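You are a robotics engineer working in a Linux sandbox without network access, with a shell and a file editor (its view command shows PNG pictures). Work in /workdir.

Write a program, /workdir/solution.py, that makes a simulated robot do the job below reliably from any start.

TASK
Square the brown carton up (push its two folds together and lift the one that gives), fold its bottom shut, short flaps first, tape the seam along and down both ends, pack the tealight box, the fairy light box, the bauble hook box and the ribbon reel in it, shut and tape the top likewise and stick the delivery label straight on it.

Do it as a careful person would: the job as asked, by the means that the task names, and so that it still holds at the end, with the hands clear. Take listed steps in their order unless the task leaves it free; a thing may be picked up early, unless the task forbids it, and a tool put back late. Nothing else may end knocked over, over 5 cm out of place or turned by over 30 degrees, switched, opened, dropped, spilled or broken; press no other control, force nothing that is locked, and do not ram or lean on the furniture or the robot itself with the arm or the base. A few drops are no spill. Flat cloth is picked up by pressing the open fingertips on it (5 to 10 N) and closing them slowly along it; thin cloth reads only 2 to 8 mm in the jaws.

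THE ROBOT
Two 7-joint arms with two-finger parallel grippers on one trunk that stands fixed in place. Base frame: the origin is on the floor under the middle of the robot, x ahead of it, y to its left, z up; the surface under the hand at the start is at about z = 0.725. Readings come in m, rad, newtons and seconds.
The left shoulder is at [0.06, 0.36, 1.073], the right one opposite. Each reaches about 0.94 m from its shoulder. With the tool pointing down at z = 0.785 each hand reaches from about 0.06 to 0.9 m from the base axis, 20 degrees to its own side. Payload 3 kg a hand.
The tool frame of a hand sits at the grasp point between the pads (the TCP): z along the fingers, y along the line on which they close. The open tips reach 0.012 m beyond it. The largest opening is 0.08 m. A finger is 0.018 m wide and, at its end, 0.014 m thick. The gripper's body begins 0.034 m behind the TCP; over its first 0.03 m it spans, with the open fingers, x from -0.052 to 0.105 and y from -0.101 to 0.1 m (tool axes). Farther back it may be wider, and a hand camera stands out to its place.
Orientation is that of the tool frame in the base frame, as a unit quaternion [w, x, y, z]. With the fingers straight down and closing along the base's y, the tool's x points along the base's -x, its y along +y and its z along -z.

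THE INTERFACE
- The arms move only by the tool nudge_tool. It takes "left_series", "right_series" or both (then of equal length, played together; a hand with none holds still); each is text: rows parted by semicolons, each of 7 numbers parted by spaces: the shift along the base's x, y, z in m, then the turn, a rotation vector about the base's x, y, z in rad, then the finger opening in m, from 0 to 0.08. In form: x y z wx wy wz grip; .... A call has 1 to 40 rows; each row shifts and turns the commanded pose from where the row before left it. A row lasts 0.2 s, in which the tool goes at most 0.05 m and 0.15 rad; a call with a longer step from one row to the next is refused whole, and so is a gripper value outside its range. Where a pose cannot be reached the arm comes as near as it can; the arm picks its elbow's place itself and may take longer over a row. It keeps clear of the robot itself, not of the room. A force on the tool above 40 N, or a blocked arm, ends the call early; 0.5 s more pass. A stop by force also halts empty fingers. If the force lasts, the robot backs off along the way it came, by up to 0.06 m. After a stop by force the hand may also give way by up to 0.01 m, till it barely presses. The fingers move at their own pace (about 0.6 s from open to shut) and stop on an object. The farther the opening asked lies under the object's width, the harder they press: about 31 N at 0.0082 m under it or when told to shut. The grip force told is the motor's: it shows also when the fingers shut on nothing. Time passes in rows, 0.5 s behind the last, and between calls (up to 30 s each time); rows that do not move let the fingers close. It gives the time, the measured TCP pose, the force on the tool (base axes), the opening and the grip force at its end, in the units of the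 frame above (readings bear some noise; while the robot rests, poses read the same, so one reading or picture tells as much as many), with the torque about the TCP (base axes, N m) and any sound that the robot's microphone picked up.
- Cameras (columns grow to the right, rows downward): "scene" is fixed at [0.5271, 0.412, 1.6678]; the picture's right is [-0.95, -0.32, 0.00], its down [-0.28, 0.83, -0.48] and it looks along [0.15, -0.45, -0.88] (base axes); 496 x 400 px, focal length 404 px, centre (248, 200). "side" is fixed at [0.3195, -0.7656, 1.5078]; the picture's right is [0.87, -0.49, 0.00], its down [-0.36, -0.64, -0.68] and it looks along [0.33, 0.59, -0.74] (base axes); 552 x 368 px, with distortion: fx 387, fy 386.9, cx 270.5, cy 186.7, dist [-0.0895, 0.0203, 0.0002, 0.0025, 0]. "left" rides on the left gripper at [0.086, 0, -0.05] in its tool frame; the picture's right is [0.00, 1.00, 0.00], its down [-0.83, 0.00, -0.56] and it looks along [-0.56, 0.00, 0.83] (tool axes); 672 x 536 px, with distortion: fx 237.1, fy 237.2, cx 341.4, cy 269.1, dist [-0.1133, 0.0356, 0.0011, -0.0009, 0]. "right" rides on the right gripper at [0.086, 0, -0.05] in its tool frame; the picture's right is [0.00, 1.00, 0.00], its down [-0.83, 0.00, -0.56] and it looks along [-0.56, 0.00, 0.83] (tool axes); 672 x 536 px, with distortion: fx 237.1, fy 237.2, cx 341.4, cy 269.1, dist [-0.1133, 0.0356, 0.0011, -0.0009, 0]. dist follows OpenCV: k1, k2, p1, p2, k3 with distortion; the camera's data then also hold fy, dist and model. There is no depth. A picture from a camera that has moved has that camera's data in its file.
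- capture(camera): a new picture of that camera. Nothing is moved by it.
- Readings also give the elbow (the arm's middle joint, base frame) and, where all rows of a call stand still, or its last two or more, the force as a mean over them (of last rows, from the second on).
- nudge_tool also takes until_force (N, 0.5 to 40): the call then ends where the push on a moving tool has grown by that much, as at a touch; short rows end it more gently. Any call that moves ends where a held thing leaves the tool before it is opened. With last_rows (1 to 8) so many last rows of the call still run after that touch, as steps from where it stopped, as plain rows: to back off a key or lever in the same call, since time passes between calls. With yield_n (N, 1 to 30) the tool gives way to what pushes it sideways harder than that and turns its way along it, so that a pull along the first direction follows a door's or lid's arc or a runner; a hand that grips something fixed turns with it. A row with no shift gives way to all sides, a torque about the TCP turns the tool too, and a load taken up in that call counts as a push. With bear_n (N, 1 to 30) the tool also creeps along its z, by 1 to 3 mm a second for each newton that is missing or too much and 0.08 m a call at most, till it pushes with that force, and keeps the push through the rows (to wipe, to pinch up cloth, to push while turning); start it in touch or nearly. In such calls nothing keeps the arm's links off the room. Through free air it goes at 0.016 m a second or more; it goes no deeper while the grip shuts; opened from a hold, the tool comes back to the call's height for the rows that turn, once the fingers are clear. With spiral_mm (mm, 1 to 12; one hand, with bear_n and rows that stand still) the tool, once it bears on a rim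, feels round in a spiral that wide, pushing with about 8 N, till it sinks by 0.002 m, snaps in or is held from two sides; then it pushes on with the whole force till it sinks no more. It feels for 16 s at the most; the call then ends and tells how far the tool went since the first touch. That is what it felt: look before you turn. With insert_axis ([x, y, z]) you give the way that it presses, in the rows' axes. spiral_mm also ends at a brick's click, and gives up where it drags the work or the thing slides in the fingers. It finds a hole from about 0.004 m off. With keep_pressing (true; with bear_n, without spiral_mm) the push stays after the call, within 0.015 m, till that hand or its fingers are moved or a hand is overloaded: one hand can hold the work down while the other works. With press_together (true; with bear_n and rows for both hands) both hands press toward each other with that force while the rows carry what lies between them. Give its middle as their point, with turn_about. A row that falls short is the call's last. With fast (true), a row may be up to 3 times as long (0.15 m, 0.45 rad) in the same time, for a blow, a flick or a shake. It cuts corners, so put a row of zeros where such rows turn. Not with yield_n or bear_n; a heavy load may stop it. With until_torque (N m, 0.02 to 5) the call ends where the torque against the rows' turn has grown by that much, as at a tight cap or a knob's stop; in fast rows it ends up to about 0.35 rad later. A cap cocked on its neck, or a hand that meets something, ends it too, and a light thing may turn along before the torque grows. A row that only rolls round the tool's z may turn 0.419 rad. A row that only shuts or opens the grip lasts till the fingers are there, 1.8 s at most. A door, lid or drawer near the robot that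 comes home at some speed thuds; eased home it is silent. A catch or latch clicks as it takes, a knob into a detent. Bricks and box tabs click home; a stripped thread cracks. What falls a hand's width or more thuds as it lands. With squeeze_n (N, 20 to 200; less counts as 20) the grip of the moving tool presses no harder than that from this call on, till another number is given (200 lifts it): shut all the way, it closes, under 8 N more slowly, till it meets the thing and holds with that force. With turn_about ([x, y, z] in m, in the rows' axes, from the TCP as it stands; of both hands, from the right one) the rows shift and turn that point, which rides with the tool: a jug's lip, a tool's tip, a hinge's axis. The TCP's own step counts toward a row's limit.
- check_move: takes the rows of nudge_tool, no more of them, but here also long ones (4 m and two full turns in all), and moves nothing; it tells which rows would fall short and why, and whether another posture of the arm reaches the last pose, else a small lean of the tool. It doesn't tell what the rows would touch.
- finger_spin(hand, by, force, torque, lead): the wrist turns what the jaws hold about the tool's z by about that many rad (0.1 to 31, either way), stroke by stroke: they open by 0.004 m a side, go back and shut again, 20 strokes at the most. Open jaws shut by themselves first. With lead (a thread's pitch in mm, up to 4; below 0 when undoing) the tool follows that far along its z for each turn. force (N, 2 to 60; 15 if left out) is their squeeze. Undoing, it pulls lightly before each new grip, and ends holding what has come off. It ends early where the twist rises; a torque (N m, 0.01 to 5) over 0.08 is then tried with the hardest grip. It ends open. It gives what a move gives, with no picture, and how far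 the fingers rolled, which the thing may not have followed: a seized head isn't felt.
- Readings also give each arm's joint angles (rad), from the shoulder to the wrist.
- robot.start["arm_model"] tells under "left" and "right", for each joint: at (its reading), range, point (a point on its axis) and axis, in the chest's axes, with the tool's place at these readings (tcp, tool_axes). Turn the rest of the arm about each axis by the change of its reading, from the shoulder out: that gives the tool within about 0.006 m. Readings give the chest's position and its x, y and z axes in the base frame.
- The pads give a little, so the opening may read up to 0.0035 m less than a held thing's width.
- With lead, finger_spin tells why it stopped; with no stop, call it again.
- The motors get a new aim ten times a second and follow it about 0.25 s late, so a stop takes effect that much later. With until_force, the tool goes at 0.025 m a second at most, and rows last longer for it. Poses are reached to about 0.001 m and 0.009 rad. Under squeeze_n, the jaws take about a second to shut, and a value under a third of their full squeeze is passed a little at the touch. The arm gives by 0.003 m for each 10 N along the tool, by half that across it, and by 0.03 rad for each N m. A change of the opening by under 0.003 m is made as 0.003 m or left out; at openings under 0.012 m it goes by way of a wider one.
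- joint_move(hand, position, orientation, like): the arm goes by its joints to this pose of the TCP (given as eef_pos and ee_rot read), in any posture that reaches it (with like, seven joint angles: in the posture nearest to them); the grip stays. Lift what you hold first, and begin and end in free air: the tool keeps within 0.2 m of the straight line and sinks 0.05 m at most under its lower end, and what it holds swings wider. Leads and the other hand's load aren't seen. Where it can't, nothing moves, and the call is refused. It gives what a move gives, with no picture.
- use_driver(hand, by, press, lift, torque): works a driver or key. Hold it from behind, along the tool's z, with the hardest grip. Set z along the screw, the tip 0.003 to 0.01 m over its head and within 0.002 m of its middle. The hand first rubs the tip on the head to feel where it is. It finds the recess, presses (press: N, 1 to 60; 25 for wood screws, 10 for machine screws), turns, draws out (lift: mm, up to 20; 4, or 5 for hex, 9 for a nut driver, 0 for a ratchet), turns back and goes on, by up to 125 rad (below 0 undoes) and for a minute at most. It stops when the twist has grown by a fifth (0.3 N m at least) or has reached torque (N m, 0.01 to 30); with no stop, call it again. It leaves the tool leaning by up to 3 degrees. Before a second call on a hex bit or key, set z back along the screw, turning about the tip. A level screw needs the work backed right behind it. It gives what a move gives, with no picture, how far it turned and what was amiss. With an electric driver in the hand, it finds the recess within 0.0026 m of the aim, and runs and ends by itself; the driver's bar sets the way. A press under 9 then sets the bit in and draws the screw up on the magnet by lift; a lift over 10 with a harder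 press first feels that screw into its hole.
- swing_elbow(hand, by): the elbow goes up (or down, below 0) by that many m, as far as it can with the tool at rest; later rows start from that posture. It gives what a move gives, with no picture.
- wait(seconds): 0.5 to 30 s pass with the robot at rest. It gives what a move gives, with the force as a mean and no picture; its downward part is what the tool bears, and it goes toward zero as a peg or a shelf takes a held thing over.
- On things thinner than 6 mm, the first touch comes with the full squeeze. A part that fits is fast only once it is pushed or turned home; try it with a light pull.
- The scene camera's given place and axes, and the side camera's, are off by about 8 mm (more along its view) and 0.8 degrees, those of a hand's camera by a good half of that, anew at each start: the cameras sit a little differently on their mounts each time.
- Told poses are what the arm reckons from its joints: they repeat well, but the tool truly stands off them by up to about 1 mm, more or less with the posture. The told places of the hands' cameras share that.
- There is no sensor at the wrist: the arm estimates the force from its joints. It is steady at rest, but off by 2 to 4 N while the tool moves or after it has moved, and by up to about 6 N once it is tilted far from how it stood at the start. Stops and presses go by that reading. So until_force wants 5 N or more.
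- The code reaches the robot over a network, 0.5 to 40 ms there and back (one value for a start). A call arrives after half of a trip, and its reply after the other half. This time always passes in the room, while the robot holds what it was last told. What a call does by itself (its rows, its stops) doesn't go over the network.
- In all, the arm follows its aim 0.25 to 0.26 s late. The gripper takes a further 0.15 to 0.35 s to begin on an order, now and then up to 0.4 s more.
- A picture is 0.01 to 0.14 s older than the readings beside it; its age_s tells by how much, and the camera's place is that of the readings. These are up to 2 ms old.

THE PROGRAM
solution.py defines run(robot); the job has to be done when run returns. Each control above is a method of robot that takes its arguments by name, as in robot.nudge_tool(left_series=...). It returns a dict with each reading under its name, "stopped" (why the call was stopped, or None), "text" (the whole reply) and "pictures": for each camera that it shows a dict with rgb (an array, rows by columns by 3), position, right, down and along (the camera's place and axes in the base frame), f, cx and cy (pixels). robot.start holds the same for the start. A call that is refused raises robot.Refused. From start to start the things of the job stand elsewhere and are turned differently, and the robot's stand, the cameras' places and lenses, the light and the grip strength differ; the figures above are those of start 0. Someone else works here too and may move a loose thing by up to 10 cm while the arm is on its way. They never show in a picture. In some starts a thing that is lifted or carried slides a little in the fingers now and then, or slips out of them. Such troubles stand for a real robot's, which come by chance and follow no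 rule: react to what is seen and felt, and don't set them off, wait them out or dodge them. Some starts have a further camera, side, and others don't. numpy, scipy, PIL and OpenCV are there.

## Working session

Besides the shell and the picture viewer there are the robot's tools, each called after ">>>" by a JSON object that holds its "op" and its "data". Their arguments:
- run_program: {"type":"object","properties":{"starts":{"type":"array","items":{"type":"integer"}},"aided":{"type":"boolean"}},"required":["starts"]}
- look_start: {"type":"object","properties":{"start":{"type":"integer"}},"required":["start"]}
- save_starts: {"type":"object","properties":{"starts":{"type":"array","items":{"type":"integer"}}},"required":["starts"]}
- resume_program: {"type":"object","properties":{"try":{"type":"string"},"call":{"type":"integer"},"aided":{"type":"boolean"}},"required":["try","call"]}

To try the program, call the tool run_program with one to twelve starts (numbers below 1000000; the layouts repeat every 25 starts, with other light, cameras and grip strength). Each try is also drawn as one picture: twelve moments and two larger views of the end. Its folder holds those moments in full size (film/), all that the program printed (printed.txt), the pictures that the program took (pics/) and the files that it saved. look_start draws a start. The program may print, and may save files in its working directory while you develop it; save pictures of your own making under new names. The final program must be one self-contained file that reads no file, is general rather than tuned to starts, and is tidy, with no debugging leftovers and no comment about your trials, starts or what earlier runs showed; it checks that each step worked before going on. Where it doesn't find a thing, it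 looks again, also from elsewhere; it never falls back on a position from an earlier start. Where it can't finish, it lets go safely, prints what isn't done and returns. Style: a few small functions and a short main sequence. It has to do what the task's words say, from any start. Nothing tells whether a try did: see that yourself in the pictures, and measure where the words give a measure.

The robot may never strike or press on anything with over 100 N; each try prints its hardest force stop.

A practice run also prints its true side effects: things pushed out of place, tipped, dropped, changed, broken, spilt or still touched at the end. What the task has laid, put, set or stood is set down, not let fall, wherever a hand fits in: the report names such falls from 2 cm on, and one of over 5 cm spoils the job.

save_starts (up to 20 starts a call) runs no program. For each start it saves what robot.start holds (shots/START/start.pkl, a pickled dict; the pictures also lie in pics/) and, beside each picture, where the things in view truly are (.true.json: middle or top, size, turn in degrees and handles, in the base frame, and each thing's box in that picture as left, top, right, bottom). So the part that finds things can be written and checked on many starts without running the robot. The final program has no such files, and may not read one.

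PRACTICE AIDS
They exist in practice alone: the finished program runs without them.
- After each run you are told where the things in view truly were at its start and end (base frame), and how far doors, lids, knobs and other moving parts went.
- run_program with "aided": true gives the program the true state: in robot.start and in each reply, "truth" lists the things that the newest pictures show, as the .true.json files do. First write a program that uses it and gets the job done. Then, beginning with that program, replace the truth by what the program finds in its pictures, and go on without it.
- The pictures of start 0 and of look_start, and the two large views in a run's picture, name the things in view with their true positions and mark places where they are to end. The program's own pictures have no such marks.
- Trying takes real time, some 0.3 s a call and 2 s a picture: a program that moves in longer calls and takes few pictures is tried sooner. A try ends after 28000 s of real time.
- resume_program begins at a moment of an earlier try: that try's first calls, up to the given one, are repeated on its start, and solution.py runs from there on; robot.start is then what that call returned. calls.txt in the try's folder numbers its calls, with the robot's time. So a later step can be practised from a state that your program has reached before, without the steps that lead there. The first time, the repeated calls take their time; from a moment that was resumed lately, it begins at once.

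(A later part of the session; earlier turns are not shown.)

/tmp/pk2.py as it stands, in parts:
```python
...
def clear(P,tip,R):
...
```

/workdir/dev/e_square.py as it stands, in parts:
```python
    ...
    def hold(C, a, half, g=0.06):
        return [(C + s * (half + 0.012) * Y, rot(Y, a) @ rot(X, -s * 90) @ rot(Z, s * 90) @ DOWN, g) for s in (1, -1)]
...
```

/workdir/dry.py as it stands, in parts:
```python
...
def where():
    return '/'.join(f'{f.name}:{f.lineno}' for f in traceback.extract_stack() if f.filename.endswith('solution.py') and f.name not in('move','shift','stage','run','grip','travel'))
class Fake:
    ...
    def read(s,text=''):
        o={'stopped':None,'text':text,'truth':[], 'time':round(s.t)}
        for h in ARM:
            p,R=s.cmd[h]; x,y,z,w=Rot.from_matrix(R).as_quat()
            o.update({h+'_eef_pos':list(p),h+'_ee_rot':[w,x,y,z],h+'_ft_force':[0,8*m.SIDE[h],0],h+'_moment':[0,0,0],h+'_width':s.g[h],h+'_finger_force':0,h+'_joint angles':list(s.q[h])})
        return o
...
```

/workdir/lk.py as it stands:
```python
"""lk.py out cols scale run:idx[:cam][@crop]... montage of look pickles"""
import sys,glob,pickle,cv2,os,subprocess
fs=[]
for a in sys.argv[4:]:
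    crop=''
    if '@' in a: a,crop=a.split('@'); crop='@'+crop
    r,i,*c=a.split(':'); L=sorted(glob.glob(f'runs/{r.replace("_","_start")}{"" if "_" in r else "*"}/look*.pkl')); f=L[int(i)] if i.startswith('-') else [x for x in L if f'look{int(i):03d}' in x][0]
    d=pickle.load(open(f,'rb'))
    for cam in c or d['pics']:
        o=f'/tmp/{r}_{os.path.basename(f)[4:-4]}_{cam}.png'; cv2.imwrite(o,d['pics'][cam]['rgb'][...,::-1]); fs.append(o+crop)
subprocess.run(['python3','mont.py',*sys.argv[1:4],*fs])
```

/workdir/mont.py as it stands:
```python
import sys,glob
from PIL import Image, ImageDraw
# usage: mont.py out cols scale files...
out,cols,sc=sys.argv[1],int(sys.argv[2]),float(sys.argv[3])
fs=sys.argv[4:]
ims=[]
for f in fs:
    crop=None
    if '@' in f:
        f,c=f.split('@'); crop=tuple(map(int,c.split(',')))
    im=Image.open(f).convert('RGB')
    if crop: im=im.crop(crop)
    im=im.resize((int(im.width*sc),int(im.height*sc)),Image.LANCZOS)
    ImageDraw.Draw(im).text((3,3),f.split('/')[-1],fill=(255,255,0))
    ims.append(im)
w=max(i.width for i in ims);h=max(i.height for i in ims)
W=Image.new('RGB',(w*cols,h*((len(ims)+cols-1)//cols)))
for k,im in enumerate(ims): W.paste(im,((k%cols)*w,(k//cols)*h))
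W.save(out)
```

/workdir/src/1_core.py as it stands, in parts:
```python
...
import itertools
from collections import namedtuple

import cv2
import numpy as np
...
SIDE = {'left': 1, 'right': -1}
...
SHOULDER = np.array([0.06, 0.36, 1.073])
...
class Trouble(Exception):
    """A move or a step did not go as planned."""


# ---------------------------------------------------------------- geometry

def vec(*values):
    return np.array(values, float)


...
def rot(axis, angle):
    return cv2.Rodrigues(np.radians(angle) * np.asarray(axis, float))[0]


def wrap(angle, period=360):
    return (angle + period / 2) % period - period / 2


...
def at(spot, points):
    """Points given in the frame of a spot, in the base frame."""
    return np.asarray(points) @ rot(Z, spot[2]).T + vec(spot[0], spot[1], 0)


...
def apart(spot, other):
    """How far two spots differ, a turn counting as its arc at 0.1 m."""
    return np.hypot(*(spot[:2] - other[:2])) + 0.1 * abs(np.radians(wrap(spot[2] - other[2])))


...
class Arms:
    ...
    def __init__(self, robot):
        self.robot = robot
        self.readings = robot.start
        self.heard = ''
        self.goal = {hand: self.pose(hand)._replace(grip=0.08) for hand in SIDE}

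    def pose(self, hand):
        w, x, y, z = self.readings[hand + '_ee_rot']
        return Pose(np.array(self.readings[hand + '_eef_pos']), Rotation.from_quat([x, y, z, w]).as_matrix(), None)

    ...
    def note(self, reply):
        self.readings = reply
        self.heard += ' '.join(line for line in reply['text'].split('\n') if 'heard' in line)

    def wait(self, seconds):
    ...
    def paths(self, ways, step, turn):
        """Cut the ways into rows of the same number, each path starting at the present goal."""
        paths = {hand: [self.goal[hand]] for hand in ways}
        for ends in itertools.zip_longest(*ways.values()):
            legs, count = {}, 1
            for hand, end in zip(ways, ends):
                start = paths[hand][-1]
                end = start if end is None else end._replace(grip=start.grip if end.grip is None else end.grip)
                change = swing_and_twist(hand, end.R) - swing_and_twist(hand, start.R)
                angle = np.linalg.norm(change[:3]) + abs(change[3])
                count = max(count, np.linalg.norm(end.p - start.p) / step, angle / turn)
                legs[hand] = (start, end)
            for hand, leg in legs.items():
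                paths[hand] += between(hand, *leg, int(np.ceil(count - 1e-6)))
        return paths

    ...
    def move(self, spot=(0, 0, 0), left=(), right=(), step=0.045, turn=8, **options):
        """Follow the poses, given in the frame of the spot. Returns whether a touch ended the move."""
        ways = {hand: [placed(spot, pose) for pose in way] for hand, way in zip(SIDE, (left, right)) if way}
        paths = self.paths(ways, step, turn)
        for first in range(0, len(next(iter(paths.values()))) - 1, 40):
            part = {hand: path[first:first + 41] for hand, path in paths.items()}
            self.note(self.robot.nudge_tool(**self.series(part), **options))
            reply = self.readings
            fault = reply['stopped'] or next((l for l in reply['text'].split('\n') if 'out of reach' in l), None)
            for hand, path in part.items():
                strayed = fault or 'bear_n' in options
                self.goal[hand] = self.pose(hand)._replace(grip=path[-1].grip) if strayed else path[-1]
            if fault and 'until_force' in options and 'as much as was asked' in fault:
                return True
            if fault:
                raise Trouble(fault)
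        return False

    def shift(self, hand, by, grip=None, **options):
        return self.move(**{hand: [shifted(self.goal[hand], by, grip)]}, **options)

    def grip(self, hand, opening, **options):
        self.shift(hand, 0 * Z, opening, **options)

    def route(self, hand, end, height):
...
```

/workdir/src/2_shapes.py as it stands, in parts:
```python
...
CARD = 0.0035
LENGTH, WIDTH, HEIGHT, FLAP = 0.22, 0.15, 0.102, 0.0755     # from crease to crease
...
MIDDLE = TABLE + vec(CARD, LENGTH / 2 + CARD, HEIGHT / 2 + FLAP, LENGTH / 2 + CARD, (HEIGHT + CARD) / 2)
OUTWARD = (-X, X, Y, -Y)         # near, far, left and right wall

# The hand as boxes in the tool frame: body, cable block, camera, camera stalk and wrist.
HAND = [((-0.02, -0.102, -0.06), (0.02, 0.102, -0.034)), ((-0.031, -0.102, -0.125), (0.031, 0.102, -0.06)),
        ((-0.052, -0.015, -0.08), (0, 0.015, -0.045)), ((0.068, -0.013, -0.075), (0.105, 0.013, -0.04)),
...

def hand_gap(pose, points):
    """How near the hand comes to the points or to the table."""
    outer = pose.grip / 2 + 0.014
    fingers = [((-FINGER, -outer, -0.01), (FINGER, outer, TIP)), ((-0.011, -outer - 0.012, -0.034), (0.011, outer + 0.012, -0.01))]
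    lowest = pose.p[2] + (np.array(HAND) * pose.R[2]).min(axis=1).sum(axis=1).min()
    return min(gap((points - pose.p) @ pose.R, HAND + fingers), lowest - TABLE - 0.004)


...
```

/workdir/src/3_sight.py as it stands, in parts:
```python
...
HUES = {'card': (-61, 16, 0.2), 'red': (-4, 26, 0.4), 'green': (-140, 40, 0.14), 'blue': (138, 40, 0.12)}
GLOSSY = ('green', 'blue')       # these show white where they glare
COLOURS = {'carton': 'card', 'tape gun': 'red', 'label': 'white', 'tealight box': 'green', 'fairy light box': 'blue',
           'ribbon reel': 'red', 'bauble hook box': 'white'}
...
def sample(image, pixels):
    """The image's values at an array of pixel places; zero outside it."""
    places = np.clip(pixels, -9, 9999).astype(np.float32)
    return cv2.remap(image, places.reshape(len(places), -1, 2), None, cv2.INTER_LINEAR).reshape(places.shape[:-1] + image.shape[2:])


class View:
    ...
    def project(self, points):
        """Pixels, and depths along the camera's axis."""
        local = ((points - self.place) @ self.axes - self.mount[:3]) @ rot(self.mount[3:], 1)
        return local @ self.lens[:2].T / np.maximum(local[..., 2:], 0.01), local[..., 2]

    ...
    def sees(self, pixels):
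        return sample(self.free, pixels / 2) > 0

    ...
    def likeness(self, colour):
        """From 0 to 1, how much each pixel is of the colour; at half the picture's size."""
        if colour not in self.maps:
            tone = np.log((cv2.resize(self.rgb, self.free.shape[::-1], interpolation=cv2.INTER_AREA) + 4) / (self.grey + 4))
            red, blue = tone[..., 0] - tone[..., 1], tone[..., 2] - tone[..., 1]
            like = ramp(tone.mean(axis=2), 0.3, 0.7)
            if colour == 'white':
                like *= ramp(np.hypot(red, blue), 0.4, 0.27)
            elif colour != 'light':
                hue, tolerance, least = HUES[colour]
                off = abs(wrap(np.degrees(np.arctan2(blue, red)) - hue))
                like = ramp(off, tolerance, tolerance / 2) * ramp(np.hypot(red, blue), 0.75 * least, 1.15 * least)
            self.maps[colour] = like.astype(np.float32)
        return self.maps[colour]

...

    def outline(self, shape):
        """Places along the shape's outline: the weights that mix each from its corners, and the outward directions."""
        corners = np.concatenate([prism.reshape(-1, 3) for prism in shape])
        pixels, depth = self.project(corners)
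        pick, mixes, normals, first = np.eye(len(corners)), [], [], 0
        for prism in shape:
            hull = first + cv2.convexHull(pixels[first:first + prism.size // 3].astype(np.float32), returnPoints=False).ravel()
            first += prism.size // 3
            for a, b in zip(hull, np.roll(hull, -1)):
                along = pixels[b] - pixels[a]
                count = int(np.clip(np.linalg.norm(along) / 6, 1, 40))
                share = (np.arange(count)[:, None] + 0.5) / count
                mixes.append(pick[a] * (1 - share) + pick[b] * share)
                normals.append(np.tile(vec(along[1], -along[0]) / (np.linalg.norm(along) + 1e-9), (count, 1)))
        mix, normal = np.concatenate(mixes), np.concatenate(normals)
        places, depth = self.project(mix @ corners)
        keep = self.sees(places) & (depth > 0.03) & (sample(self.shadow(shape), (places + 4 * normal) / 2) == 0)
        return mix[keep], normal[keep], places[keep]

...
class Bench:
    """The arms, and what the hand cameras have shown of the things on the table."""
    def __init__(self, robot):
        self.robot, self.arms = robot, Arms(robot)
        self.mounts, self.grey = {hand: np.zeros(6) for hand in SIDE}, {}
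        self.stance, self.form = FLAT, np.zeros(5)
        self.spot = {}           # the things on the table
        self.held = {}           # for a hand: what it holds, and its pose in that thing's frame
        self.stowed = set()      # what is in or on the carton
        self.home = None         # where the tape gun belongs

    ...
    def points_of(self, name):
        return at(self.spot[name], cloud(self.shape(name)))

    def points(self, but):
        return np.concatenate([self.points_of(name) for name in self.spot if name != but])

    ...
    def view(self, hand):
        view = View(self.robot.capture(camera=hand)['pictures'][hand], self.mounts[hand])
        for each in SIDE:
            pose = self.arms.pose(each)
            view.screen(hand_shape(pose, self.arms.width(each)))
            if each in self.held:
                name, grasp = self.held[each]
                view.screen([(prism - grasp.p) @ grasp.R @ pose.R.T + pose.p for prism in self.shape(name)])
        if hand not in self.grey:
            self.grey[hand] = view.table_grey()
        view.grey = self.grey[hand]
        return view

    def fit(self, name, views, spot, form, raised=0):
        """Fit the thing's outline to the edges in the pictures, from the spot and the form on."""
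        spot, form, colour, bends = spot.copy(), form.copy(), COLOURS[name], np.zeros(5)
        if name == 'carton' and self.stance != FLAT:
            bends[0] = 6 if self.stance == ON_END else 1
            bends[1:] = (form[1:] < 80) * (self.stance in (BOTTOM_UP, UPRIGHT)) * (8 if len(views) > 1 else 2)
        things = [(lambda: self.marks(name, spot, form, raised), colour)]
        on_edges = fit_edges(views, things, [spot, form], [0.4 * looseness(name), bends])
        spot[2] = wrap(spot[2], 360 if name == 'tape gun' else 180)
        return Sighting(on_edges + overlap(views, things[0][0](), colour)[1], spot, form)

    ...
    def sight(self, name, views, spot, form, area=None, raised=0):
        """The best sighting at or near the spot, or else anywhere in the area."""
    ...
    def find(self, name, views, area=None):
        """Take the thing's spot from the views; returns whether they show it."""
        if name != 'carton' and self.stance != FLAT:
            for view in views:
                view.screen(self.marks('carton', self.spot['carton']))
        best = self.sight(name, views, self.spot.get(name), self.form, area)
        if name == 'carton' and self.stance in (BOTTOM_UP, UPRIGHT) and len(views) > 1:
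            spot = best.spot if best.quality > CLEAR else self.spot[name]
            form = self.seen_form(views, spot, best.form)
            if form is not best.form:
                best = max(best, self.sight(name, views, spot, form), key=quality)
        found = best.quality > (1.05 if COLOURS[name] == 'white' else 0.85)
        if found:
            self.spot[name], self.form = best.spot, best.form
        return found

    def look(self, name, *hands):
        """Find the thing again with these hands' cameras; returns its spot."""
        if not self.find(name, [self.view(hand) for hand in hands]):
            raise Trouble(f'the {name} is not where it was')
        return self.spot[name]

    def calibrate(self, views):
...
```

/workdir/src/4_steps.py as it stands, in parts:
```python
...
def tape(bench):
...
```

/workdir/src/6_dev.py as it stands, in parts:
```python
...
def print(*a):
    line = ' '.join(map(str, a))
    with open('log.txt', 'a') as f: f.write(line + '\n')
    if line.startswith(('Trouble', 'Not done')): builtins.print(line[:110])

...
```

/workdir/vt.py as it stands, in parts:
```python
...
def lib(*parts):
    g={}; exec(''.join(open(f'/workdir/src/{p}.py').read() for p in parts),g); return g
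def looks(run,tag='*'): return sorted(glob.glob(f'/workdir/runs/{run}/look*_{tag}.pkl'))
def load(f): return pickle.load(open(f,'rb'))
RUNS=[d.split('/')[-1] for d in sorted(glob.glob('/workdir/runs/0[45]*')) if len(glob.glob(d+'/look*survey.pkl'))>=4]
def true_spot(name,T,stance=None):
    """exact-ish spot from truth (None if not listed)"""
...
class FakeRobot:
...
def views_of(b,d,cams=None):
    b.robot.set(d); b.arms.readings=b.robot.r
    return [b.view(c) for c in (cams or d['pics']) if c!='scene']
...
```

```bash
cd /workdir; ls old/src_truth; cat old/src_truth/3_truth.py; cat old/src_truth/5_dev.py | head -90; cat dry.py; cat dryall.sh; ls runs | tail -30
```

```text
1_core.py
2_shapes.py
3_sight.py
3_truth.py
4_steps.py
5_dev.py
5_x.py
# ---------------------------------------------------------------- seeing (truth-backed, dev only)
import pickle


class Bench:
    """The arms and what is known about the things on the table."""

    def __init__(self, robot):
        self.robot, self.arms = robot, Arms(robot)
        self.spot = {}
        self.stance, self.shear = None, 0.0
        self.flaps, self.under = np.zeros(4), np.zeros(4)
        self.count = 0

    def shape(self, name):
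        if name == 'carton':
            return flat_shape() if self.stance is None else carton_shape(self.stance, self.shear, self.flaps, self.under)
        return good_shape(name) if name in GOODS else gun_shape() if name == 'tape gun' else label_shape()

    def points_of(self, name):
        return at(self.spot[name], cloud(self.shape(name)))

    def points(self, but):
        return np.concatenate([self.points_of(name) for name in self.spot if name != but])

    def truth(self, hands, tag=''):
        T, pics = {}, {}
        for cam in (*hands, 'scene'):
            reply = self.robot.capture(camera=cam)
            t = reply.get('truth') or []
            T.update({x['name']: x for x in t})
            pics[cam] = dict(reply['pictures'][cam])
        self.count += 1
        pickle.dump({'pics': pics, 'truth': T, 'tag': tag, 'stance': self.stance, 'goal': {h: tuple(g) for h, g in self.arms.goal.items()},
                     'under': self.under, 'flaps': self.flaps, 'readings': {k: v for k, v in self.arms.readings.items() if k.startswith(('left_', 'right_'))}},
                    open(f"look{self.count:03d}_{tag.replace(' ', '_')}.pkl", 'wb'))
        self.T = T
        return T

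    def survey(self):
        for k, (x, y, z, yaw, lean) in enumerate(((0.56, 0.2, 1.06, 0, 0), (0.62, 0.12, 1.0, -70, 0), (0.56, 0.07, 0.98, 50, 10), (0.66, 0.09, 1.0, -150, 18))):
            self.arms.move(left=[Pose(vec(x, y, z), aim(yaw, lean, 180), 0.08)], right=[Pose(vec(x, -y - 0.24, z), aim(-yaw, lean, 180), 0.08)])
            T = self.truth(SIDE, 'survey')
            for name in ('carton', 'tape gun', 'label', *GOODS):
                self.read(name, T)

    def read(self, name, T):
        if name != 'carton':
            t = T.get({'tape gun': 'red tape gun', 'label': 'delivery label'}.get(name, name))
            if t: self.spot[name] = vec(*t['centre'][:2], t['yaw'] + (90 if name == 'label' else 0))
            if t and name == 'tape gun': self.spot[name][:2] = at(self.spot[name], vec(0.0344, 0.0084, 0))[:2]
            return
        W = {n: T.get('brown carton ' + n) for n in ('left wall', 'back wall', 'right wall')}
        if self.stance is None:
            t = W['back wall']
            if t:
                yaw = T['brown carton']['yaw'] + 90 if 'brown carton' in T else np.degrees(np.arctan2(-t['axis'][1], -t['axis'][0]))
                self.spot[name] = vec(*(np.array(t['centre']) + rot(Z, yaw) @ vec(0, 0.075, 0))[:2], yaw)
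            return
        f, b = T.get('brown carton'), W['back wall']
        if f and b:
            c = (np.array(f['centre']) + b['centre']) / 2
            d = np.array(f['centre']) - b['centre']
            yaw = wrap(np.degrees(np.arctan2(d[1], d[0])), 90)
            self.shear = 0
            if self.stance in (BOTTOM_UP, UPRIGHT): yaw = wrap(f['yaw'], 90)
            self.spot[name] = vec(c[0], c[1], yaw)
            if self.stance == UPRIGHT:
                for k, names in ((0, ('left', 'right')), (2, ('front', 'back'))):
                    now = [t['now'] for n, t in T.items() if 'top flap' in n and n.split()[2] in names]
                    if now: self.flaps[k:k + 2] = np.mean(now)
                self.under[:] = 90
            print('   carton', self.stance, c.round(4), round(yaw, 1), 'theta', 180 - b['now'], 'tilt', f['tilt'], self.flap_text(T))
        else:
            print('   carton not listed', bool(f), bool(b))

    def flap_text(self, T):
        return ' '.join(f"{n.split()[2][0]}{n.split()[3][0]}={t['now']:.0f}" for n, t in sorted(T.items()) if 'flap' in n and abs(t['now']) > 1)

    def look(self, name, *hands):
        """Find the thing again with these hands' cameras; returns its spot."""
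        self.read(name, self.truth(hands, name))
        return self.spot[name]


import base64, pickle, traceback
RESUME = None
STOP = None
class Counting:
    def __init__(s, robot): s.robot, s.n, s.start, s.Refused = robot, 0, robot.start, robot.Refused
    def __getattr__(s, k):
        def f(**a):
            s.n += 1; return getattr(s.robot, k)(**a)
        return f

def print(*a):
    with open('log.txt', 'a') as f: f.write(' '.join(map(str, a)) + '\n')

def run(robot):
    np.set_printoptions(suppress=True, linewidth=200)
    robot = Counting(robot); first = 0
    if RESUME and 'left_eef_pos' not in robot.start: robot.start = robot.wait(seconds=0.5)
    bench = Bench(robot)
    if RESUME:
        sts = [pickle.loads(base64.b64decode(r)) for r in RESUME]
        st = min(sts, key=lambda st: sum(np.linalg.norm(st['goal'][h][0] - robot.start[h + '_eef_pos']) for h in SIDE) + abs(st.get('time', 0) - robot.start['time']) * ('time' in st))
        first = st.pop('index'); robot.n += st.pop('calls'); st.pop('time', 0)
        bench.arms.goal = {h: Pose(*g) for h, g in st.pop('goal').items()}; bench.__dict__.update(st); bench.arms.settle(*SIDE)
    def survey(bench): bench.survey()
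    def ready(bench): inspect_carton(bench); park(bench, 'right')
    def done(bench): park(bench, 'left', 'right')
    plan = [(survey,), (make_room,), (clear_behind,), (open_up,), (roll_over,), (spread_long_flaps,), (shut_flaps, -15), (tape,),
            (roll_over,), (roll_over,), (spread_long_flaps,), (spread_short_flaps,), (ready,), *[(pack, n) for n in GOODS], (shut_flaps, -58), (tape,), (peel_label,), (stick_label,), (done,)]
    for k, (f, *a) in list(enumerate(plan))[first:STOP]:
        st = {n: v for n, v in bench.__dict__.items() if n not in ('robot', 'arms', 'T')}
        pickle.dump(dict(st, index=k, calls=robot.n, time=bench.arms.readings['time'], goal={h: tuple(g) for h, g in bench.arms.goal.items()}), open(f'stage{k:02d}.pkl', 'wb'))
        print(f'== {k} {f.__name__} {a or ""} call {robot.n} t={bench.arms.readings["time"]}')
        try:
            for h in SIDE:
                if bench.arms.tangled(h) and f is not stick_label: print('   tangled', h, bench.arms.readings[h + '_joint angles']); park(bench, h)
            try: f(bench, *a)
            except Moved: f(bench, *a)
        except Trouble as e:
            print('TROUBLE', str(e)[:300], [f'{t.name}:{t.lineno}' for t in traceback.extract_tb(e.__traceback__)]); bench.truth(SIDE, 'trouble'); return
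"""dry.py start... : plays solution.py kinematically with the true start layout"""
import sys, json, glob, pickle, os, numpy as np, importlib.util, traceback
from kin import *
sp=importlib.util.spec_from_file_location('sol','/workdir/solution.py'); m=importlib.util.module_from_spec(sp); sp.loader.exec_module(m)
def segd(a,b,c,d):
    t=np.linspace(0,1,7)[:,None]; P=a+t*(b-a); Q=c+t*(d-c)
    return np.linalg.norm(P[:,None]-Q[None],axis=2).min()
HP=None
def hand_pts():
    global HP
    if HP is None: HP=m.cloud([m.block(*zip(lo,hi)) for lo,hi in m.HAND],0.02)
    return HP
def where():
    return '/'.join(f'{f.name}:{f.lineno}' for f in traceback.extract_stack() if f.filename.endswith('solution.py') and f.name not in('move','shift','stage','run','grip','travel'))
class Fake:
    Refused=Exception
    def __init__(s,n):
        S=pickle.load(open(f'/workdir/shots/{n}/start.pkl','rb'))
        s.q={h:np.array(S[h+'_joint angles']) for h in ARM}; s.cmd={h:ARM[h].fk(s.q[h]) for h in ARM}; s.g={h:0.08 for h in ARM}; s.n=0; s.t=0; s.start=s.read(); s.bench=None; s.width=None
    def read(s,text=''):
        o={'stopped':None,'text':text,'truth':[], 'time':round(s.t)}
        for h in ARM:
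            p,R=s.cmd[h]; x,y,z,w=Rot.from_matrix(R).as_quat()
            o.update({h+'_eef_pos':list(p),h+'_ee_rot':[w,x,y,z],h+'_ft_force':[0,8*m.SIDE[h],0],h+'_moment':[0,0,0],h+'_width':s.g[h],h+'_finger_force':0,h+'_joint angles':list(s.q[h])})
        return o
    def rows(s,k): return {h:[np.array(r.split(),float) for r in k[h+'_series'].split(';')] for h in ARM if h+'_series' in k}
    def nudge_tool(s,**k):
        s.n+=1; rows=s.rows(k); worst={}; near=(9,); low=(9,); hit=(9,)
        n=len(next(iter(rows.values()))); s.t+=n*.2+.5
        assert n<=40
        b=s.bench; others={nm:m.at(sp,m.cloud(b.shape(nm),0.02)) for nm,sp in b.spot.items() if nm!='carton'} if b else {}
        for i in range(n):
            for h in rows:
                v=rows[h][i]; assert np.linalg.norm(v[:3])<=.05 and np.linalg.norm(v[3:6])<=.15,(v,where())
                p,R=s.cmd[h]; p=p+v[:3]*(0.4 if 'until_force' in k else 1); R=Rot.from_rotvec(v[3:6]).as_matrix()@R; s.cmd[h]=(p,R); s.g[h]=v[6]
                s.q[h],e=ARM[h].ik(p,R,s.q[h])
                if e>worst.get(h,(0.001,))[0]: worst[h]=(e,p.round(3),s.q[h].round(2))
            if i%3==0 or i==n-1:
                J={h:ARM[h].fk(s.q[h],True)[2] for h in ARM}
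                W={h:hand_pts()@s.cmd[h][1].T+s.cmd[h][0] for h in ARM}
                d=m.gap((W['left']-s.cmd['right'][0])@s.cmd['right'][1],m.HAND)
                L={h:[J[h][3],J[h][5],J[h][6],s.cmd[h][0]-0.13*s.cmd[h][1][:,2]] for h in ARM}
                d2=min(segd(a,b_,c,e_) for a,b_ in zip(L['left'],L['left'][1:]) for c,e_ in zip(L['right'],L['right'][1:]))-0.13
                near=min(near,(round(min(d,d2),3),round(d,3),round(d2,3)))
                for h in rows:
                    low=min(low,(round(W[h][:,2].min()-.725,3),h))
                    for nm,P in others.items(): hit=min(hit,(round(m.gap((P-s.cmd[h][0])@s.cmd[h][1],m.HAND),3),h,nm))
        for h,w in worst.items(): print(f'!! {where()} {h} short {w[0]:.3f} at',*w[1:])
        if near[0]<0.03: print('!! arms near',near,where())
        if low[0]<0.012: print('!! low',low,where())
        if hit[0]<0.008: print('!! hit',hit,where())
        return s.read()
    def check_move(s,**k):
        for h,rows in s.rows(k).items():
            p,R=s.cmd[h]; way=[]
            for v in rows: p=p+v[:3]; R=Rot.from_rotvec(v[3:6]).as_matrix()@R; way.append((p,R))
            q,w=follow(h,way,s.q[h].copy(),False)
            if w>0.001: return {'text':'short'}
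        return {'text':'every row is in reach'}
    def joint_move(s,hand,position,orientation,like):
        s.cmd[hand]=(np.array(position),Rot.from_quat(orientation[1:]+orientation[:1]).as_matrix()); s.q[hand],e=ARM[hand].ik(*s.cmd[hand],np.array(like,float)); return s.read()
    def wait(s,seconds): s.t+=seconds; return s.read()
def layout(n):
    T={}
    for f in glob.glob(f'/workdir/shots/{n}/pics/*.true.json'):
        for t in json.load(open(f))['things']: T[t['name']]=t
    return T
GUNS={1:{'centre':[.758,-.41],'yaw':9},7:{'centre':[.769,-.429],'yaw':-4},18:{'centre':[.725,-.483],'yaw':5}}
os.makedirs('/tmp/fk',exist_ok=True); os.chdir('/tmp/fk')
def go(n,quiet):
    f=Fake(n); T=layout(n); V=m.vec
    def survey(b):
        f.bench=b
        c=T['brown carton']; yaw=c['yaw']+90
        b.spot['carton']=V(*(np.array(c['centre'])+m.rot(Z,yaw)@V(0,-.075,0))[:2],yaw)
        for nm in m.GOODS: b.spot[nm]=V(*T[nm]['centre'][:2],T[nm]['yaw'])
        g=T.get('red tape gun',{'centre':[.74,max(-.48,c['centre'][1]-.39)],'yaw':5}); g=GUNS.get(n%25,g); b.spot['tape gun']=V(*g['centre'][:2],g['yaw'])
        l=T['delivery label']; b.spot['label']=V(*l['centre'][:2],l['yaw']+90)
    def look(b,name,*h,**k):
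        if name=='carton' and b.stance is None and getattr(b,'dragged',None) is not None: b.spot[name]=b.dragged
        return b.spot[name]
    mv=m.Arms.move0=getattr(m.Arms,'move0',m.Arms.move)
    def move(a,spot=(0,0,0),**k):
        if 'bear_n' in k and f.bench.stance is None: s0=f.bench.spot['carton']; f.bench.dragged=s0+(spot-s0)/1.08
        return mv(a,spot,**k)
    m.Arms.move=move
    m.Bench.survey=survey; m.Bench.look=look; m.Bench.truth=lambda b,*a:{}; m.Bench.T={}
    pk=m.pick0=getattr(m,'pick0',m.pick)
    def pick(b,name,g):
        m.Arms.width=lambda a,h:g.width; pk(b,name,g)
    m.pick=pick
    m.print=(lambda *a,**k: print(*a) if str(a[0]).startswith(('   bring','   drag','TROUBLE','   slope')) else None) if quiet else print
    try: m.run(f)
    except m.Trouble as e: print('TROUBLE',e)
    print('start',n,'done',f.n,'calls',round(f.t),'s')
if __name__=='__main__':
    for n in sys.argv[1:]: go(int(n),len(sys.argv)>2)
#!/bin/bash
cd /workdir; (python3 dry.py $(seq 0 12) 2>&1 | grep -v "^==" > /tmp/a.txt & python3 dry.py $(seq 13 24) 2>&1 | grep -v "^==" > /tmp/b.txt; wait); cat /tmp/a.txt /tmp/b.txt | sed 's/np.float64//g' | cut -c1-170
047_start5
047_start7
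048_start0
048_start1
048_start18
048_start3
048_start5
048_start7
049_start0
049_start1
049_start18
049_start3
049_start5
049_start7
050_start10
050_start12
050_start13
050_start17
050_start19
050_start2
050_start21
050_start22
050_start23
050_start4
050_start6
050_start8
051_start2
052_start19
053_start2
054_start2
```

```bash
cd /workdir; ls /tmp/t*.py; cat /tmp/t7.py /tmp/t8.py 2>/dev/null; grep -h "TROUBLE" runs/05*/log.txt | cut -c1-260; cat runs/050_start6/log.txt | cut -c1-150 | tail -60
```

```text
/tmp/t.py
/tmp/t1.py
/tmp/t2.py
/tmp/t3.py
/tmp/t4.py
/tmp/t5.py
/tmp/t6.py
/tmp/t7.py
/tmp/t8.py
import sys; sys.path.insert(0,'/workdir')
from vt import *
g=lib('1_core','2_shapes','3_sight'); globals().update({k:v for k,v in g.items() if k[0]!='_'}); g['print']=lambda *a:None
print(list(COLOURS))
for run in sys.argv[1:] or RUNS:
    ds=[load(f) for f in looks(run,'survey')[:4]]; b=Bench(FakeRobot(ds[0])); T={}
    V=[]; t0=time.time()
    for d in ds: V+=views_of(b,d); T.update(d['truth'])
    pre=[]
    for name in COLOURS:
        s=b.sight(name,V,None,b.form,SEARCH[name][2]); b.spot[name]=s.spot; pre.append(s.quality)
    b.calibrate(V); t1=time.time()-t0
    post=[b.sight(n,V,b.spot[n],b.form).quality for n in COLOURS]
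    err=max(np.abs(b.spot[n]-true_spot(n,T))[:2].max() for n in COLOURS)
    neg=[]
    for n in COLOURS:
        if n=='carton': continue
        fr=[v.free.copy() for v in V]
        for v in V: v.screen([at(b.spot[n],p) for p in b.shape(n)])
        s=b.sight(n,V,None,b.form,SEARCH[n][2]); neg.append((s.quality,overlap(V,b.marks(n,s.spot),COLOURS[n])[1] if s.quality else 0))
        for v,f in zip(V,fr): v.free=f
    print(run[4:],f'{t1:.0f}s {err*1000:.0f}mm pre',np.round(pre,2),'post',np.round(post,2),'neg',' '.join(f'{a:.2f}/{c:.2f}' for a,c in neg))
import sys; sys.path.insert(0,'/workdir')
from vt import *
g=lib('1_core','2_shapes','3_sight'); globals().update({k:v for k,v in g.items() if k[0]!='_'}); g['print']=lambda *a:None
order=['tealight box','fairy light box','bauble hook box','ribbon reel']; ims=[]
for run in RUNS:
  k=0; b=None
  for f in looks(run):
    d=load(f); T=d['truth']; c=true_spot('carton',T,d['stance']); carton=carton if c is None else c
    if d['tag']!='packed': continue
    if b is None: b=Bench(FakeRobot(d)); b.mounts,b.grey,_=load(f'/tmp/cal_{run}.pkl'); b.stance=UPRIGHT
    V=views_of(b,d); out=[]; area=(carton[0]-.1,carton[0]+.1,carton[1]-.07,carton[1]+.07); sh=[]
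    for n in order[k:k+2]:
        ss=[b.sight(n,V,None,b.form,area,r) for r in (.007,.043)]; i=int(np.argmax([s.quality for s in ss])); s=ss[i]
        out.append(f'{n[:5]} {ss[0].quality:.2f} {ss[1].quality:.2f}')
        if n==order[k] and s.spot is not None: out.append(str(((s.spot-true_spot(n,T))*(1000,1000,0))[:2].round())); sh.append(b.marks(n,s.spot,raised=(.007,.043)[i]))
    print(run,*out); k+=1
    if run in('050_start6','050_start17'): ims.append(draw(V[0],sh))
tile(ims,4,'/tmp/m.png',.7)
TROUBLE the ribbon reel cannot be gripped ['run:1010', 'pack:896', 'move_aside:869', 'choose_grasp:828']
TROUBLE stopped in row 2 (right hand): the held thing left the tool; the commanded pose is now the measured one ['run:1009', 'clear_behind:890', 'move_aside:872', 'pick:843', 'shift:173', 'move:169']
TROUBLE stopped in row 8 (left hand): the held thing left the tool; the commanded pose is now the measured one ['run:1009', 'pack:900', 'approach:418', 'travel:184', 'move:169']
TROUBLE stopped in row 16 (left hand): the force on the tool passed its limit at 42 N (the readings are from after the stop); the commanded pose is now the measured one ['run:1009', 'shut_flaps:657', 'fold_long_flaps:648', 'move:169']
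TROUBLE stopped in row 4 (right hand): the force on the tool passed its limit at 40 N (the readings are from after the stop); the commanded pose is now the measured one ['run:1009', 'stick_label:968', 'move:169']
TROUBLE stopped in row 35 (right hand): the held thing left the tool; the commanded pose is now the measured one ['run:1009', 'tape:755', 'put_gun_back:694', 'move:169']
TROUBLE stopped in row 2 (left hand): the held thing left the tool; the commanded pose is now the measured one ['run:1009', 'pack:898', 'pick:843', 'shift:173', 'move:169']
   picked fairy light box 0.0488 0.05
   carton 3 [ 0.65  -0.153  0.777] -9.0 theta 88.4 tilt 90 bb=90 bt=-54 ft=-64 lb=90 lt=-48 rt=-46
   carton 3 [ 0.65  -0.153  0.777] -9.0 theta 88.4 tilt 90 bb=90 bt=-54 ft=-64 lb=90 lt=-48 rt=-46
   in [-0.6 -0.7  2.7] {'centre': [0.621, -0.149, 0.766]} [0.728, 0.804]
   packed (array([-0.027, -0.003,  0.752]), 86.0, 7, [0.728, 0.775]) 
== 15 pack ['bauble hook box'] call 311 t=532.4
   picked bauble hook box 0.0437 0.045
   carton 3 [ 0.654  -0.1535  0.777 ] -9.0 theta 88.4 tilt 90 bb=90 bt=-54 fb=90 ft=-64 lt=-48 rt=-46
   in [ 0.6  0.7 -0.1] {'centre': [0.663, -0.12, 0.786]} [0.773, 0.798]
   packed (array([0.005, 0.034, 0.781]), 81.0, 4, [0.767, 0.795]) 
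== 16 pack ['ribbon reel'] call 332 t=549.6
   picked ribbon reel 0.0553 0.056
   carton 3 [ 0.654  -0.1535  0.777 ] -9.0 theta 88.4 tilt 90 bb=90 bt=-54 ft=-64 lt=-48 rb=90 rt=-46
   in [0.2 0.2 0.2] {'centre': [0.65, -0.191, 0.787]} [0.771, 0.802]
   packed (array([ 0.003, -0.038,  0.784]), 81.0, 4, [0.767, 0.801]) 
== 17 shut_flaps [-58] call 353 t=577.5
   carton not listed True False
   swept [ 1.5 -0.6  4.7] [-4.4 -0.4  5.1]
   carton 3 [ 0.65   -0.1495  0.777 ] -11.0 theta 88.4 tilt 90 bb=90 bt=-54 fb=90 ft=-64 lt=63 rt=63
   carton 3 [ 0.65   -0.1495  0.777 ] -11.0 theta 88.4 tilt 90 bb=90 bt=-54 ft=-64 lt=63 rb=90 rt=63
   hold [-1.9 -0.8  0.9]
   A down [ 0.5 -3.3 10.6]
   carton 3 [ 0.6495 -0.1485  0.777 ] -11.0 theta 88.4 tilt 90 bb=90 bt=49 fb=90 ft=43 lt=88 rt=88
== 18 tape  call 384 t=652.0
   at gun [-3.9  0.2  1.3]
   gun gripped 0.0219 44.9 centre [-0.0393  0.0172  0.0147] droop 18.6 twist 10.5
   gun lifted 0.0219 45.0 centre [-0.0393  0.0168  0.0145] droop 18.8 twist 10.1
   carton 3 [ 0.6495 -0.1485  0.777 ] -11.0 theta 88.4 tilt 90 bb=90 bt=49 fb=90 ft=43 lb=90 lt=88 rt=88
   gun staged 0.0219 44.7 centre [-0.0403  0.0173  0.0143] droop 18.6 twist 10.2
   pressed [-2.7  2.2 21.3]
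   roll (0.11850000000000001, -0.05, 10) [ 2.4 -0.8 -3.3] -0.66 0.0219 heard: rip
   roll (0.11850000000000001, 0, 10) [ 3.  -1.6 -4.1] -0.76 0.0219 heard: snap, rip
   gun on wall 0.0219 44.7 centre [-0.0403  0.017   0.0141] droop 18.3 twist 10.3
   roll (0.0985, 0.007, -5) [1.  0.3 9. ] -0.14 0.0219 heard: rip
   roll (0.07350000000000001, 0.007, -15) [ 0.1 -1.7 10.7] -0.54 0.0219 heard: rip
   steady [-5.5  1.7 10.9]
   roll (-0.10550000000000001, 0.008, -20) [-0.2 -0.8  9.1] -0.48 0.0219 heard: rip, rip, rip, rip
   gun on top 0.0219 44.6 centre [-0.0402  0.0173  0.0147] droop 18.7 twist 10.9
   roll (-0.11850000000000001, -0.004, -50) [-8.8  1.6 -3.2] 1.16 0.0219 heard: rip
   roll (-0.11850000000000001, -0.05, -50) [-6.6  1.3 -3.9] 1.14 0.022 heard: rip, snap, rip
   roll (-0.1225, -0.05, -30) [-11.1   0.4   2.7] 1.09 0.022 heard: snap
   roll (-0.1635, -0.05, -30) [-2.5  1.3 -3.9] -0.03 0.022 
   gun back 0.0219 45.3 centre [-0.0395  0.0176  0.0151] droop 19.1 twist 10.6
   gun was [ 0.741 -0.476  3.   ] is [ 0.74  -0.481  2.   ]
   carton 3 [ 0.652 -0.15   0.777] -10.0 theta 88.4 tilt 90 bb=90 bt=90 fb=90 ft=90 lt=90 rt=90
== 19 peel_label  call 438 t=750.7
   tangled right [-1.585, 0.529, 1.625, 2.218, -0.41, 0.951, -1.103]
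   untangle right [-1.253, 0.332, 1.11, 1.88, -0.325, 1.14, -0.021]
   slope 33 [  0.836  -0.655 -34.   ]
   label 0.0004 (array([-0.065, -0.002,  0.927]), -124.0, 57)
== 20 stick_label  call 453 t=770.5
   carton 3 [ 0.652 -0.15   0.777] -10.0 theta 88.4 tilt 90 bb=90 bt=90 fb=90 ft=90 lb=90 lt=90 rt=90
   pinned [-2.1 -2.5 13.5]
   untangle right [2.189, -0.202, -2.384, 1.902, -0.152, 1.089, -0.14]
   dab [-3.  -1.3  4.8]
   dab [-5.3 -2.6  6.7]
   dab [-3.5 -1.   6.2]
   carton 3 [ 0.652  -0.1505  0.777 ] -10.0 theta 88.4 tilt 90 bb=90 bt=90 fb=90 ft=90 lt=90 rt=90
   label (array([-0.02 ,  0.031,  0.83 ]), -100.0, 0, [0.83, 0.831])
== 21 done  call 487 t=828.4
```

```bash
cd /workdir; cat > ed.py <<'EOF'
def edit(path, *pairs):
    s = open('/workdir/src/' + path).read()
    for old, new in zip(pairs[::2], pairs[1::2]):
        assert s.count(old) == 1, (path, s.count(old), old)
        s = s.replace(old, new)
    open('/workdir/src/' + path, 'w').write(s)
EOF
cat > /tmp/e1.py <<'EOF'
import sys; sys.path.insert(0, '/workdir')
from ed import edit
edit('1_core.py',
'from collections import namedtuple\n', 'from collections import namedtuple\nfrom contextlib import suppress\n',
'''    """A move or a step did not go as planned."""
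''', '''    """A move or a step did not go as planned."""


def require(condition, complaint):
    if not condition:
        raise Trouble(complaint)
''',
"        self.heard = ''\n", "        self.held = {}           # for a hand: what it holds, and its pose in that thing's frame\n        self.heard = '' #D\n",
"if 'heard' in line)\n", "if 'heard' in line) #D\n",
'''        """Cut the ways into rows of the same number, each path starting at the present goal."""''',
'''        """Cut the ways into rows of the same number, from the present goals on; a hand that holds a thing stays shut."""''',
'''                end = start if end is None else end._replace(grip=start.grip if end.grip is None else end.grip)
''', '''                end = end or start
                if end.grip is None or hand in self.held:
                    end = end._replace(grip=start.grip)
''',
'''            if fault:
                raise Trouble(fault)
''', '''            if fault and 'left the tool' in fault:
                self.held.clear()
            require(not fault, fault)
''',
'''    def grip(self, hand, opening, **options):
        self.shift(hand, 0 * Z, opening, **options)
''', '''    def hold(self, hand, name, grasp, squeeze):
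        self.shift(hand, 0 * Z, 0, squeeze_n=squeeze)
        self.held[hand] = (name, grasp)

    def let_go(self, hand, opening):
        self.held.pop(hand, None)
        self.shift(hand, 0 * Z, opening)
''')
edit('2_shapes.py',
'''OUTWARD = (-X, X, Y, -Y)         # near, far, left and right wall
''', '''OUTWARD = (-X, X, Y, -Y)         # near, far, left and right wall
SHORT, LONG = slice(1, 3), slice(3, 5)    # the flaps in a form
SPLAYED = vec(0, -46, -46, -55, -55)
''',
'''def hand_gap(pose, points):
    """How near the hand comes to the points or to the table."""
''', '''def wrist(hand, pose):
    """The middle of the wrist, and the way from there to the shoulder."""
    middle = pose.p - 0.21 * pose.R[:, 2]
    return middle, SHOULDER * (1, SIDE[hand], 1) - middle


def hand_gap(hand, pose, points):
    """How near the hand and the joint behind it come to the points or to the table."""
    middle, back = wrist(hand, pose)
    back -= (back @ pose.R[:, 2]) * pose.R[:, 2]
    joint = np.linalg.norm(points - middle - 0.088 * back / np.linalg.norm(back), axis=1).min() - 0.085
''',
'HAND + fingers), lowest', 'HAND + fingers), joint, lowest')
edit('3_sight.py',
"'label': 'white'", "'label': 'paper'",
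"            if colour == 'white':\n                like *=", "            if colour in ('white', 'paper'):\n                like *=",
'''        self.held = {}           # for a hand: what it holds, and its pose in that thing's frame
''', '',
'''    def points(self, but):
        return np.concatenate([self.points_of(name) for name in self.spot if name != but])
''', '''    def points(self, *but):
        return np.concatenate([np.zeros((0, 3))] + [self.points_of(name) for name in self.spot if name not in but])
''',
'''            if each in self.held:
                name, grasp = self.held[each]
''', '''            if each in self.arms.held:
                name, grasp = self.arms.held[each]
''',
'''        spot[2] = wrap(spot[2], 360 if name == 'tape gun' else 180)
''', '',
"(1.05 if COLOURS[name] == 'white' else 0.85)", "(0.85 if COLOURS[name] in HUES else 1.05)",
'''        if not self.find(name, [self.view(hand) for hand in hands]):
            raise Trouble(f'the {name} is not where it was')
        return self.spot[name]
''', '''        require(self.find(name, [self.view(hand) for hand in hands]), f'the {name} is not where it was')
        return self.spot[name]

    def stays(self, name, hand):
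        """Whether the thing, though partly hidden, is still seen at its spot."""
        seen = self.sight(name, [self.view(hand)], self.spot[name], self.form)
        return seen.quality > 0.6 and apart(seen.spot, self.spot[name]) < 0.014
''',
'''    def outline(self, shape):
''', '''    def shows_tape(self, points, across):
        """For each point on the card, whether its tint differs from that of the bare card on both sides, as under tape."""
        offsets = vec(-0.016, -0.01, 0.01, 0.016, -0.045, -0.038, 0.038, 0.045)
        pixels, depth = self.project(points[:, None] + offsets[:, None] * across)
        rgb = sample(self.rgb, pixels) + 4
        tint = np.log(rgb[..., 0] / rgb[..., 2])
        self.signal = np.where((self.sees(pixels) & (depth > 0.03)).all(axis=1), np.median(tint[:, :4], axis=1) - np.median(tint[:, 4:], axis=1), np.nan) #D
        return (self.sees(pixels) & (depth > 0.03)).all(axis=1) & (np.median(tint[:, :4], axis=1) - np.median(tint[:, 4:], axis=1) > 0.25)

    def outline(self, shape):
''')
EOF
python3 /tmp/e1.py && cat > /tmp/t9.py <<'EOF'
import sys; sys.path.insert(0,'/workdir')
from vt import *
g=lib('1_core','2_shapes','3_sight'); globals().update({k:v for k,v in g.items() if k[0]!='_'}); g['print']=lambda *a:None
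for run in RUNS+['051_start2','053_start2','054_start2']:
  for f in looks(run,'ends'):
    d=load(f); c=true_spot('carton',d['truth'],d['stance'])
    if c is None: print(run,'no truth'); continue
    b=Bench(FakeRobot(d)); 
    cal=glob.glob(f'/tmp/cal_*_{run.split("_")[1]}.pkl')[-1]; b.mounts,b.grey,_=load(cal); b.stance=d['stance']
    V=views_of(b,d); top=MIDDLE[b.stance]+HEIGHT/2+CARD/2; ac=rot(Z,c[2])@Y
    for nm,P in (('seam',[(x,0,top) for x in np.linspace(-.1,.1,11)]),('near',[(-.1135,0,top-z) for z in np.arange(.012,.06,.005)]),('far',[(.1135,0,top-z) for z in np.arange(.012,.06,.005)])):
        for v in V: v.shows_tape(at(c,np.array(P)),ac); print(run,b.stance,nm,v.signal.round(2))
EOF
python3 /tmp/t9.py
```

```text
051_start2 3 seam [nan nan nan nan nan nan nan nan nan nan nan]
051_start2 3 seam [nan nan nan nan nan nan nan nan nan nan nan]
051_start2 3 near [0.2  0.26 0.32 0.38 0.45 0.49 0.49 0.53 0.54 0.46]
051_start2 3 near [nan nan nan nan nan nan nan nan nan nan]
051_start2 3 far [nan nan nan nan nan nan nan nan nan nan]
051_start2 3 far [ 0.31  0.29  0.22  0.23  0.23  0.19  0.13  0.03 -0.06 -0.12]
053_start2 3 seam [nan nan nan nan nan nan nan nan nan nan nan]
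053_start2 3 seam [nan nan nan nan nan nan nan nan nan nan nan]
053_start2 3 near [0.02 0.03 0.02 0.02 0.01 0.01 0.01 0.01 0.01 0.02]
053_start2 3 near [nan nan nan nan nan nan nan nan nan nan]
053_start2 3 far [nan nan nan nan nan nan nan nan nan nan]
053_start2 3 far [ 0.01  0.01 -0.   -0.01 -0.01 -0.01  0.04  0.09  0.02 -0.03]
054_start2 3 seam [nan nan nan nan nan nan nan nan nan nan nan]
054_start2 3 seam [nan nan nan nan nan nan nan nan nan nan nan]
054_start2 3 near [0.24 0.3  0.34 0.39 0.43 0.49 0.51 0.51 0.52 0.46]
054_start2 3 near [nan nan nan nan nan nan nan nan nan nan]
054_start2 3 far [nan nan nan nan nan nan nan nan nan nan]
054_start2 3 far [ 0.13  0.04  0.06  0.15  0.16  0.09  0.02 -0.03 -0.04 -0.08]
```

```bash
cd /workdir; sed -i "s/b.stance=d\['stance'\]/b.stance=d['stance']+1/" /tmp/t9.py; python3 /tmp/t9.py
```

```text
051_start2 4 seam [0.54 0.51 0.44 0.37 0.27 0.21 0.2  0.2  0.2   nan  nan]
051_start2 4 seam [  nan   nan   nan   nan  0.49  0.49  0.51  0.53  0.5   0.27 -0.03]
051_start2 4 near [-0.01 -0.05 -0.01  0.01 -0.01  0.01 -0.    0.   -0.01 -0.01]
051_start2 4 near [ nan  nan  nan  nan  nan  nan  nan 0.48 0.49 0.48]
051_start2 4 far [ nan  nan 0.21 0.2  0.2  0.19 0.21 0.2  0.23 0.24]
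051_start2 4 far [-0.01 -0.   -0.   -0.    0.    0.    0.01  0.25  0.57  0.58]
053_start2 4 seam [ 0.01  0.01  0.01  0.02 -0.   -0.01 -0.   -0.02   nan   nan   nan]
053_start2 4 seam [  nan   nan   nan   nan  0.   -0.01 -0.   -0.02 -0.01 -0.01  0.03]
053_start2 4 near [-0.01  0.   -0.02 -0.04 -0.01 -0.01  0.01 -0.01 -0.01 -0.02]
053_start2 4 near [  nan   nan   nan   nan   nan   nan   nan -0.   -0.01 -0.  ]
053_start2 4 far [  nan   nan -0.01 -0.02 -0.01 -0.02 -0.01 -0.01  0.   -0.01]
053_start2 4 far [0.54 0.52 0.51 0.51 0.52 0.52 0.51 0.53 0.56 0.55]
054_start2 4 seam [0.53 0.51 0.44 0.38 0.32 0.27 0.25 0.23  nan  nan  nan]
054_start2 4 seam [  nan   nan   nan   nan   nan  0.45  0.43  0.36  0.26  0.09 -0.05]
054_start2 4 near [0.55 0.57 0.64 0.58 0.57 0.57 0.58 0.54 0.59 0.61]
054_start2 4 near [ nan  nan  nan  nan  nan  nan  nan  nan 0.45 0.46]
054_start2 4 far [ nan  nan 0.21 0.24 0.24 0.24 0.27 0.26 0.27 0.29]
054_start2 4 far [0.51 0.52 0.53 0.53 0.53 0.55 0.54 0.57 0.58 0.58]
```

```bash
cd /workdir; ls runs/054_start2/ runs/051_start2 | grep look | tr '\n' ' '; python3 lk.py /tmp/m.png 2 0.9 054:-2:left 054:-2:right 054:-1:left 054:-1:right
```

```text
look061_tape_gun.pkl look062_gun_gripped.pkl look063_gun_lifted.pkl look064_carton.pkl look065_gun_staged.pkl look066_gun_on_wall.pkl look067_gun_on_top.pkl look068_gun_back.pkl look069_tape_gun.pkl look070_carton.pkl look071_carton.pkl look072_ends.pkl look073_carton.pkl look061_tape_gun.pkl look062_gun_gripped.pkl look063_gun_lifted.pkl look064_carton.pkl look065_gun_staged.pkl look066_gun_on_wall.pkl look067_gun_over.pkl look068_gun_on_top.pkl look069_gun_down.pkl look070_gun_back.pkl look071_tape_gun.pkl look072_carton.pkl look073_ends.pkl look074_carton.pkl 
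```

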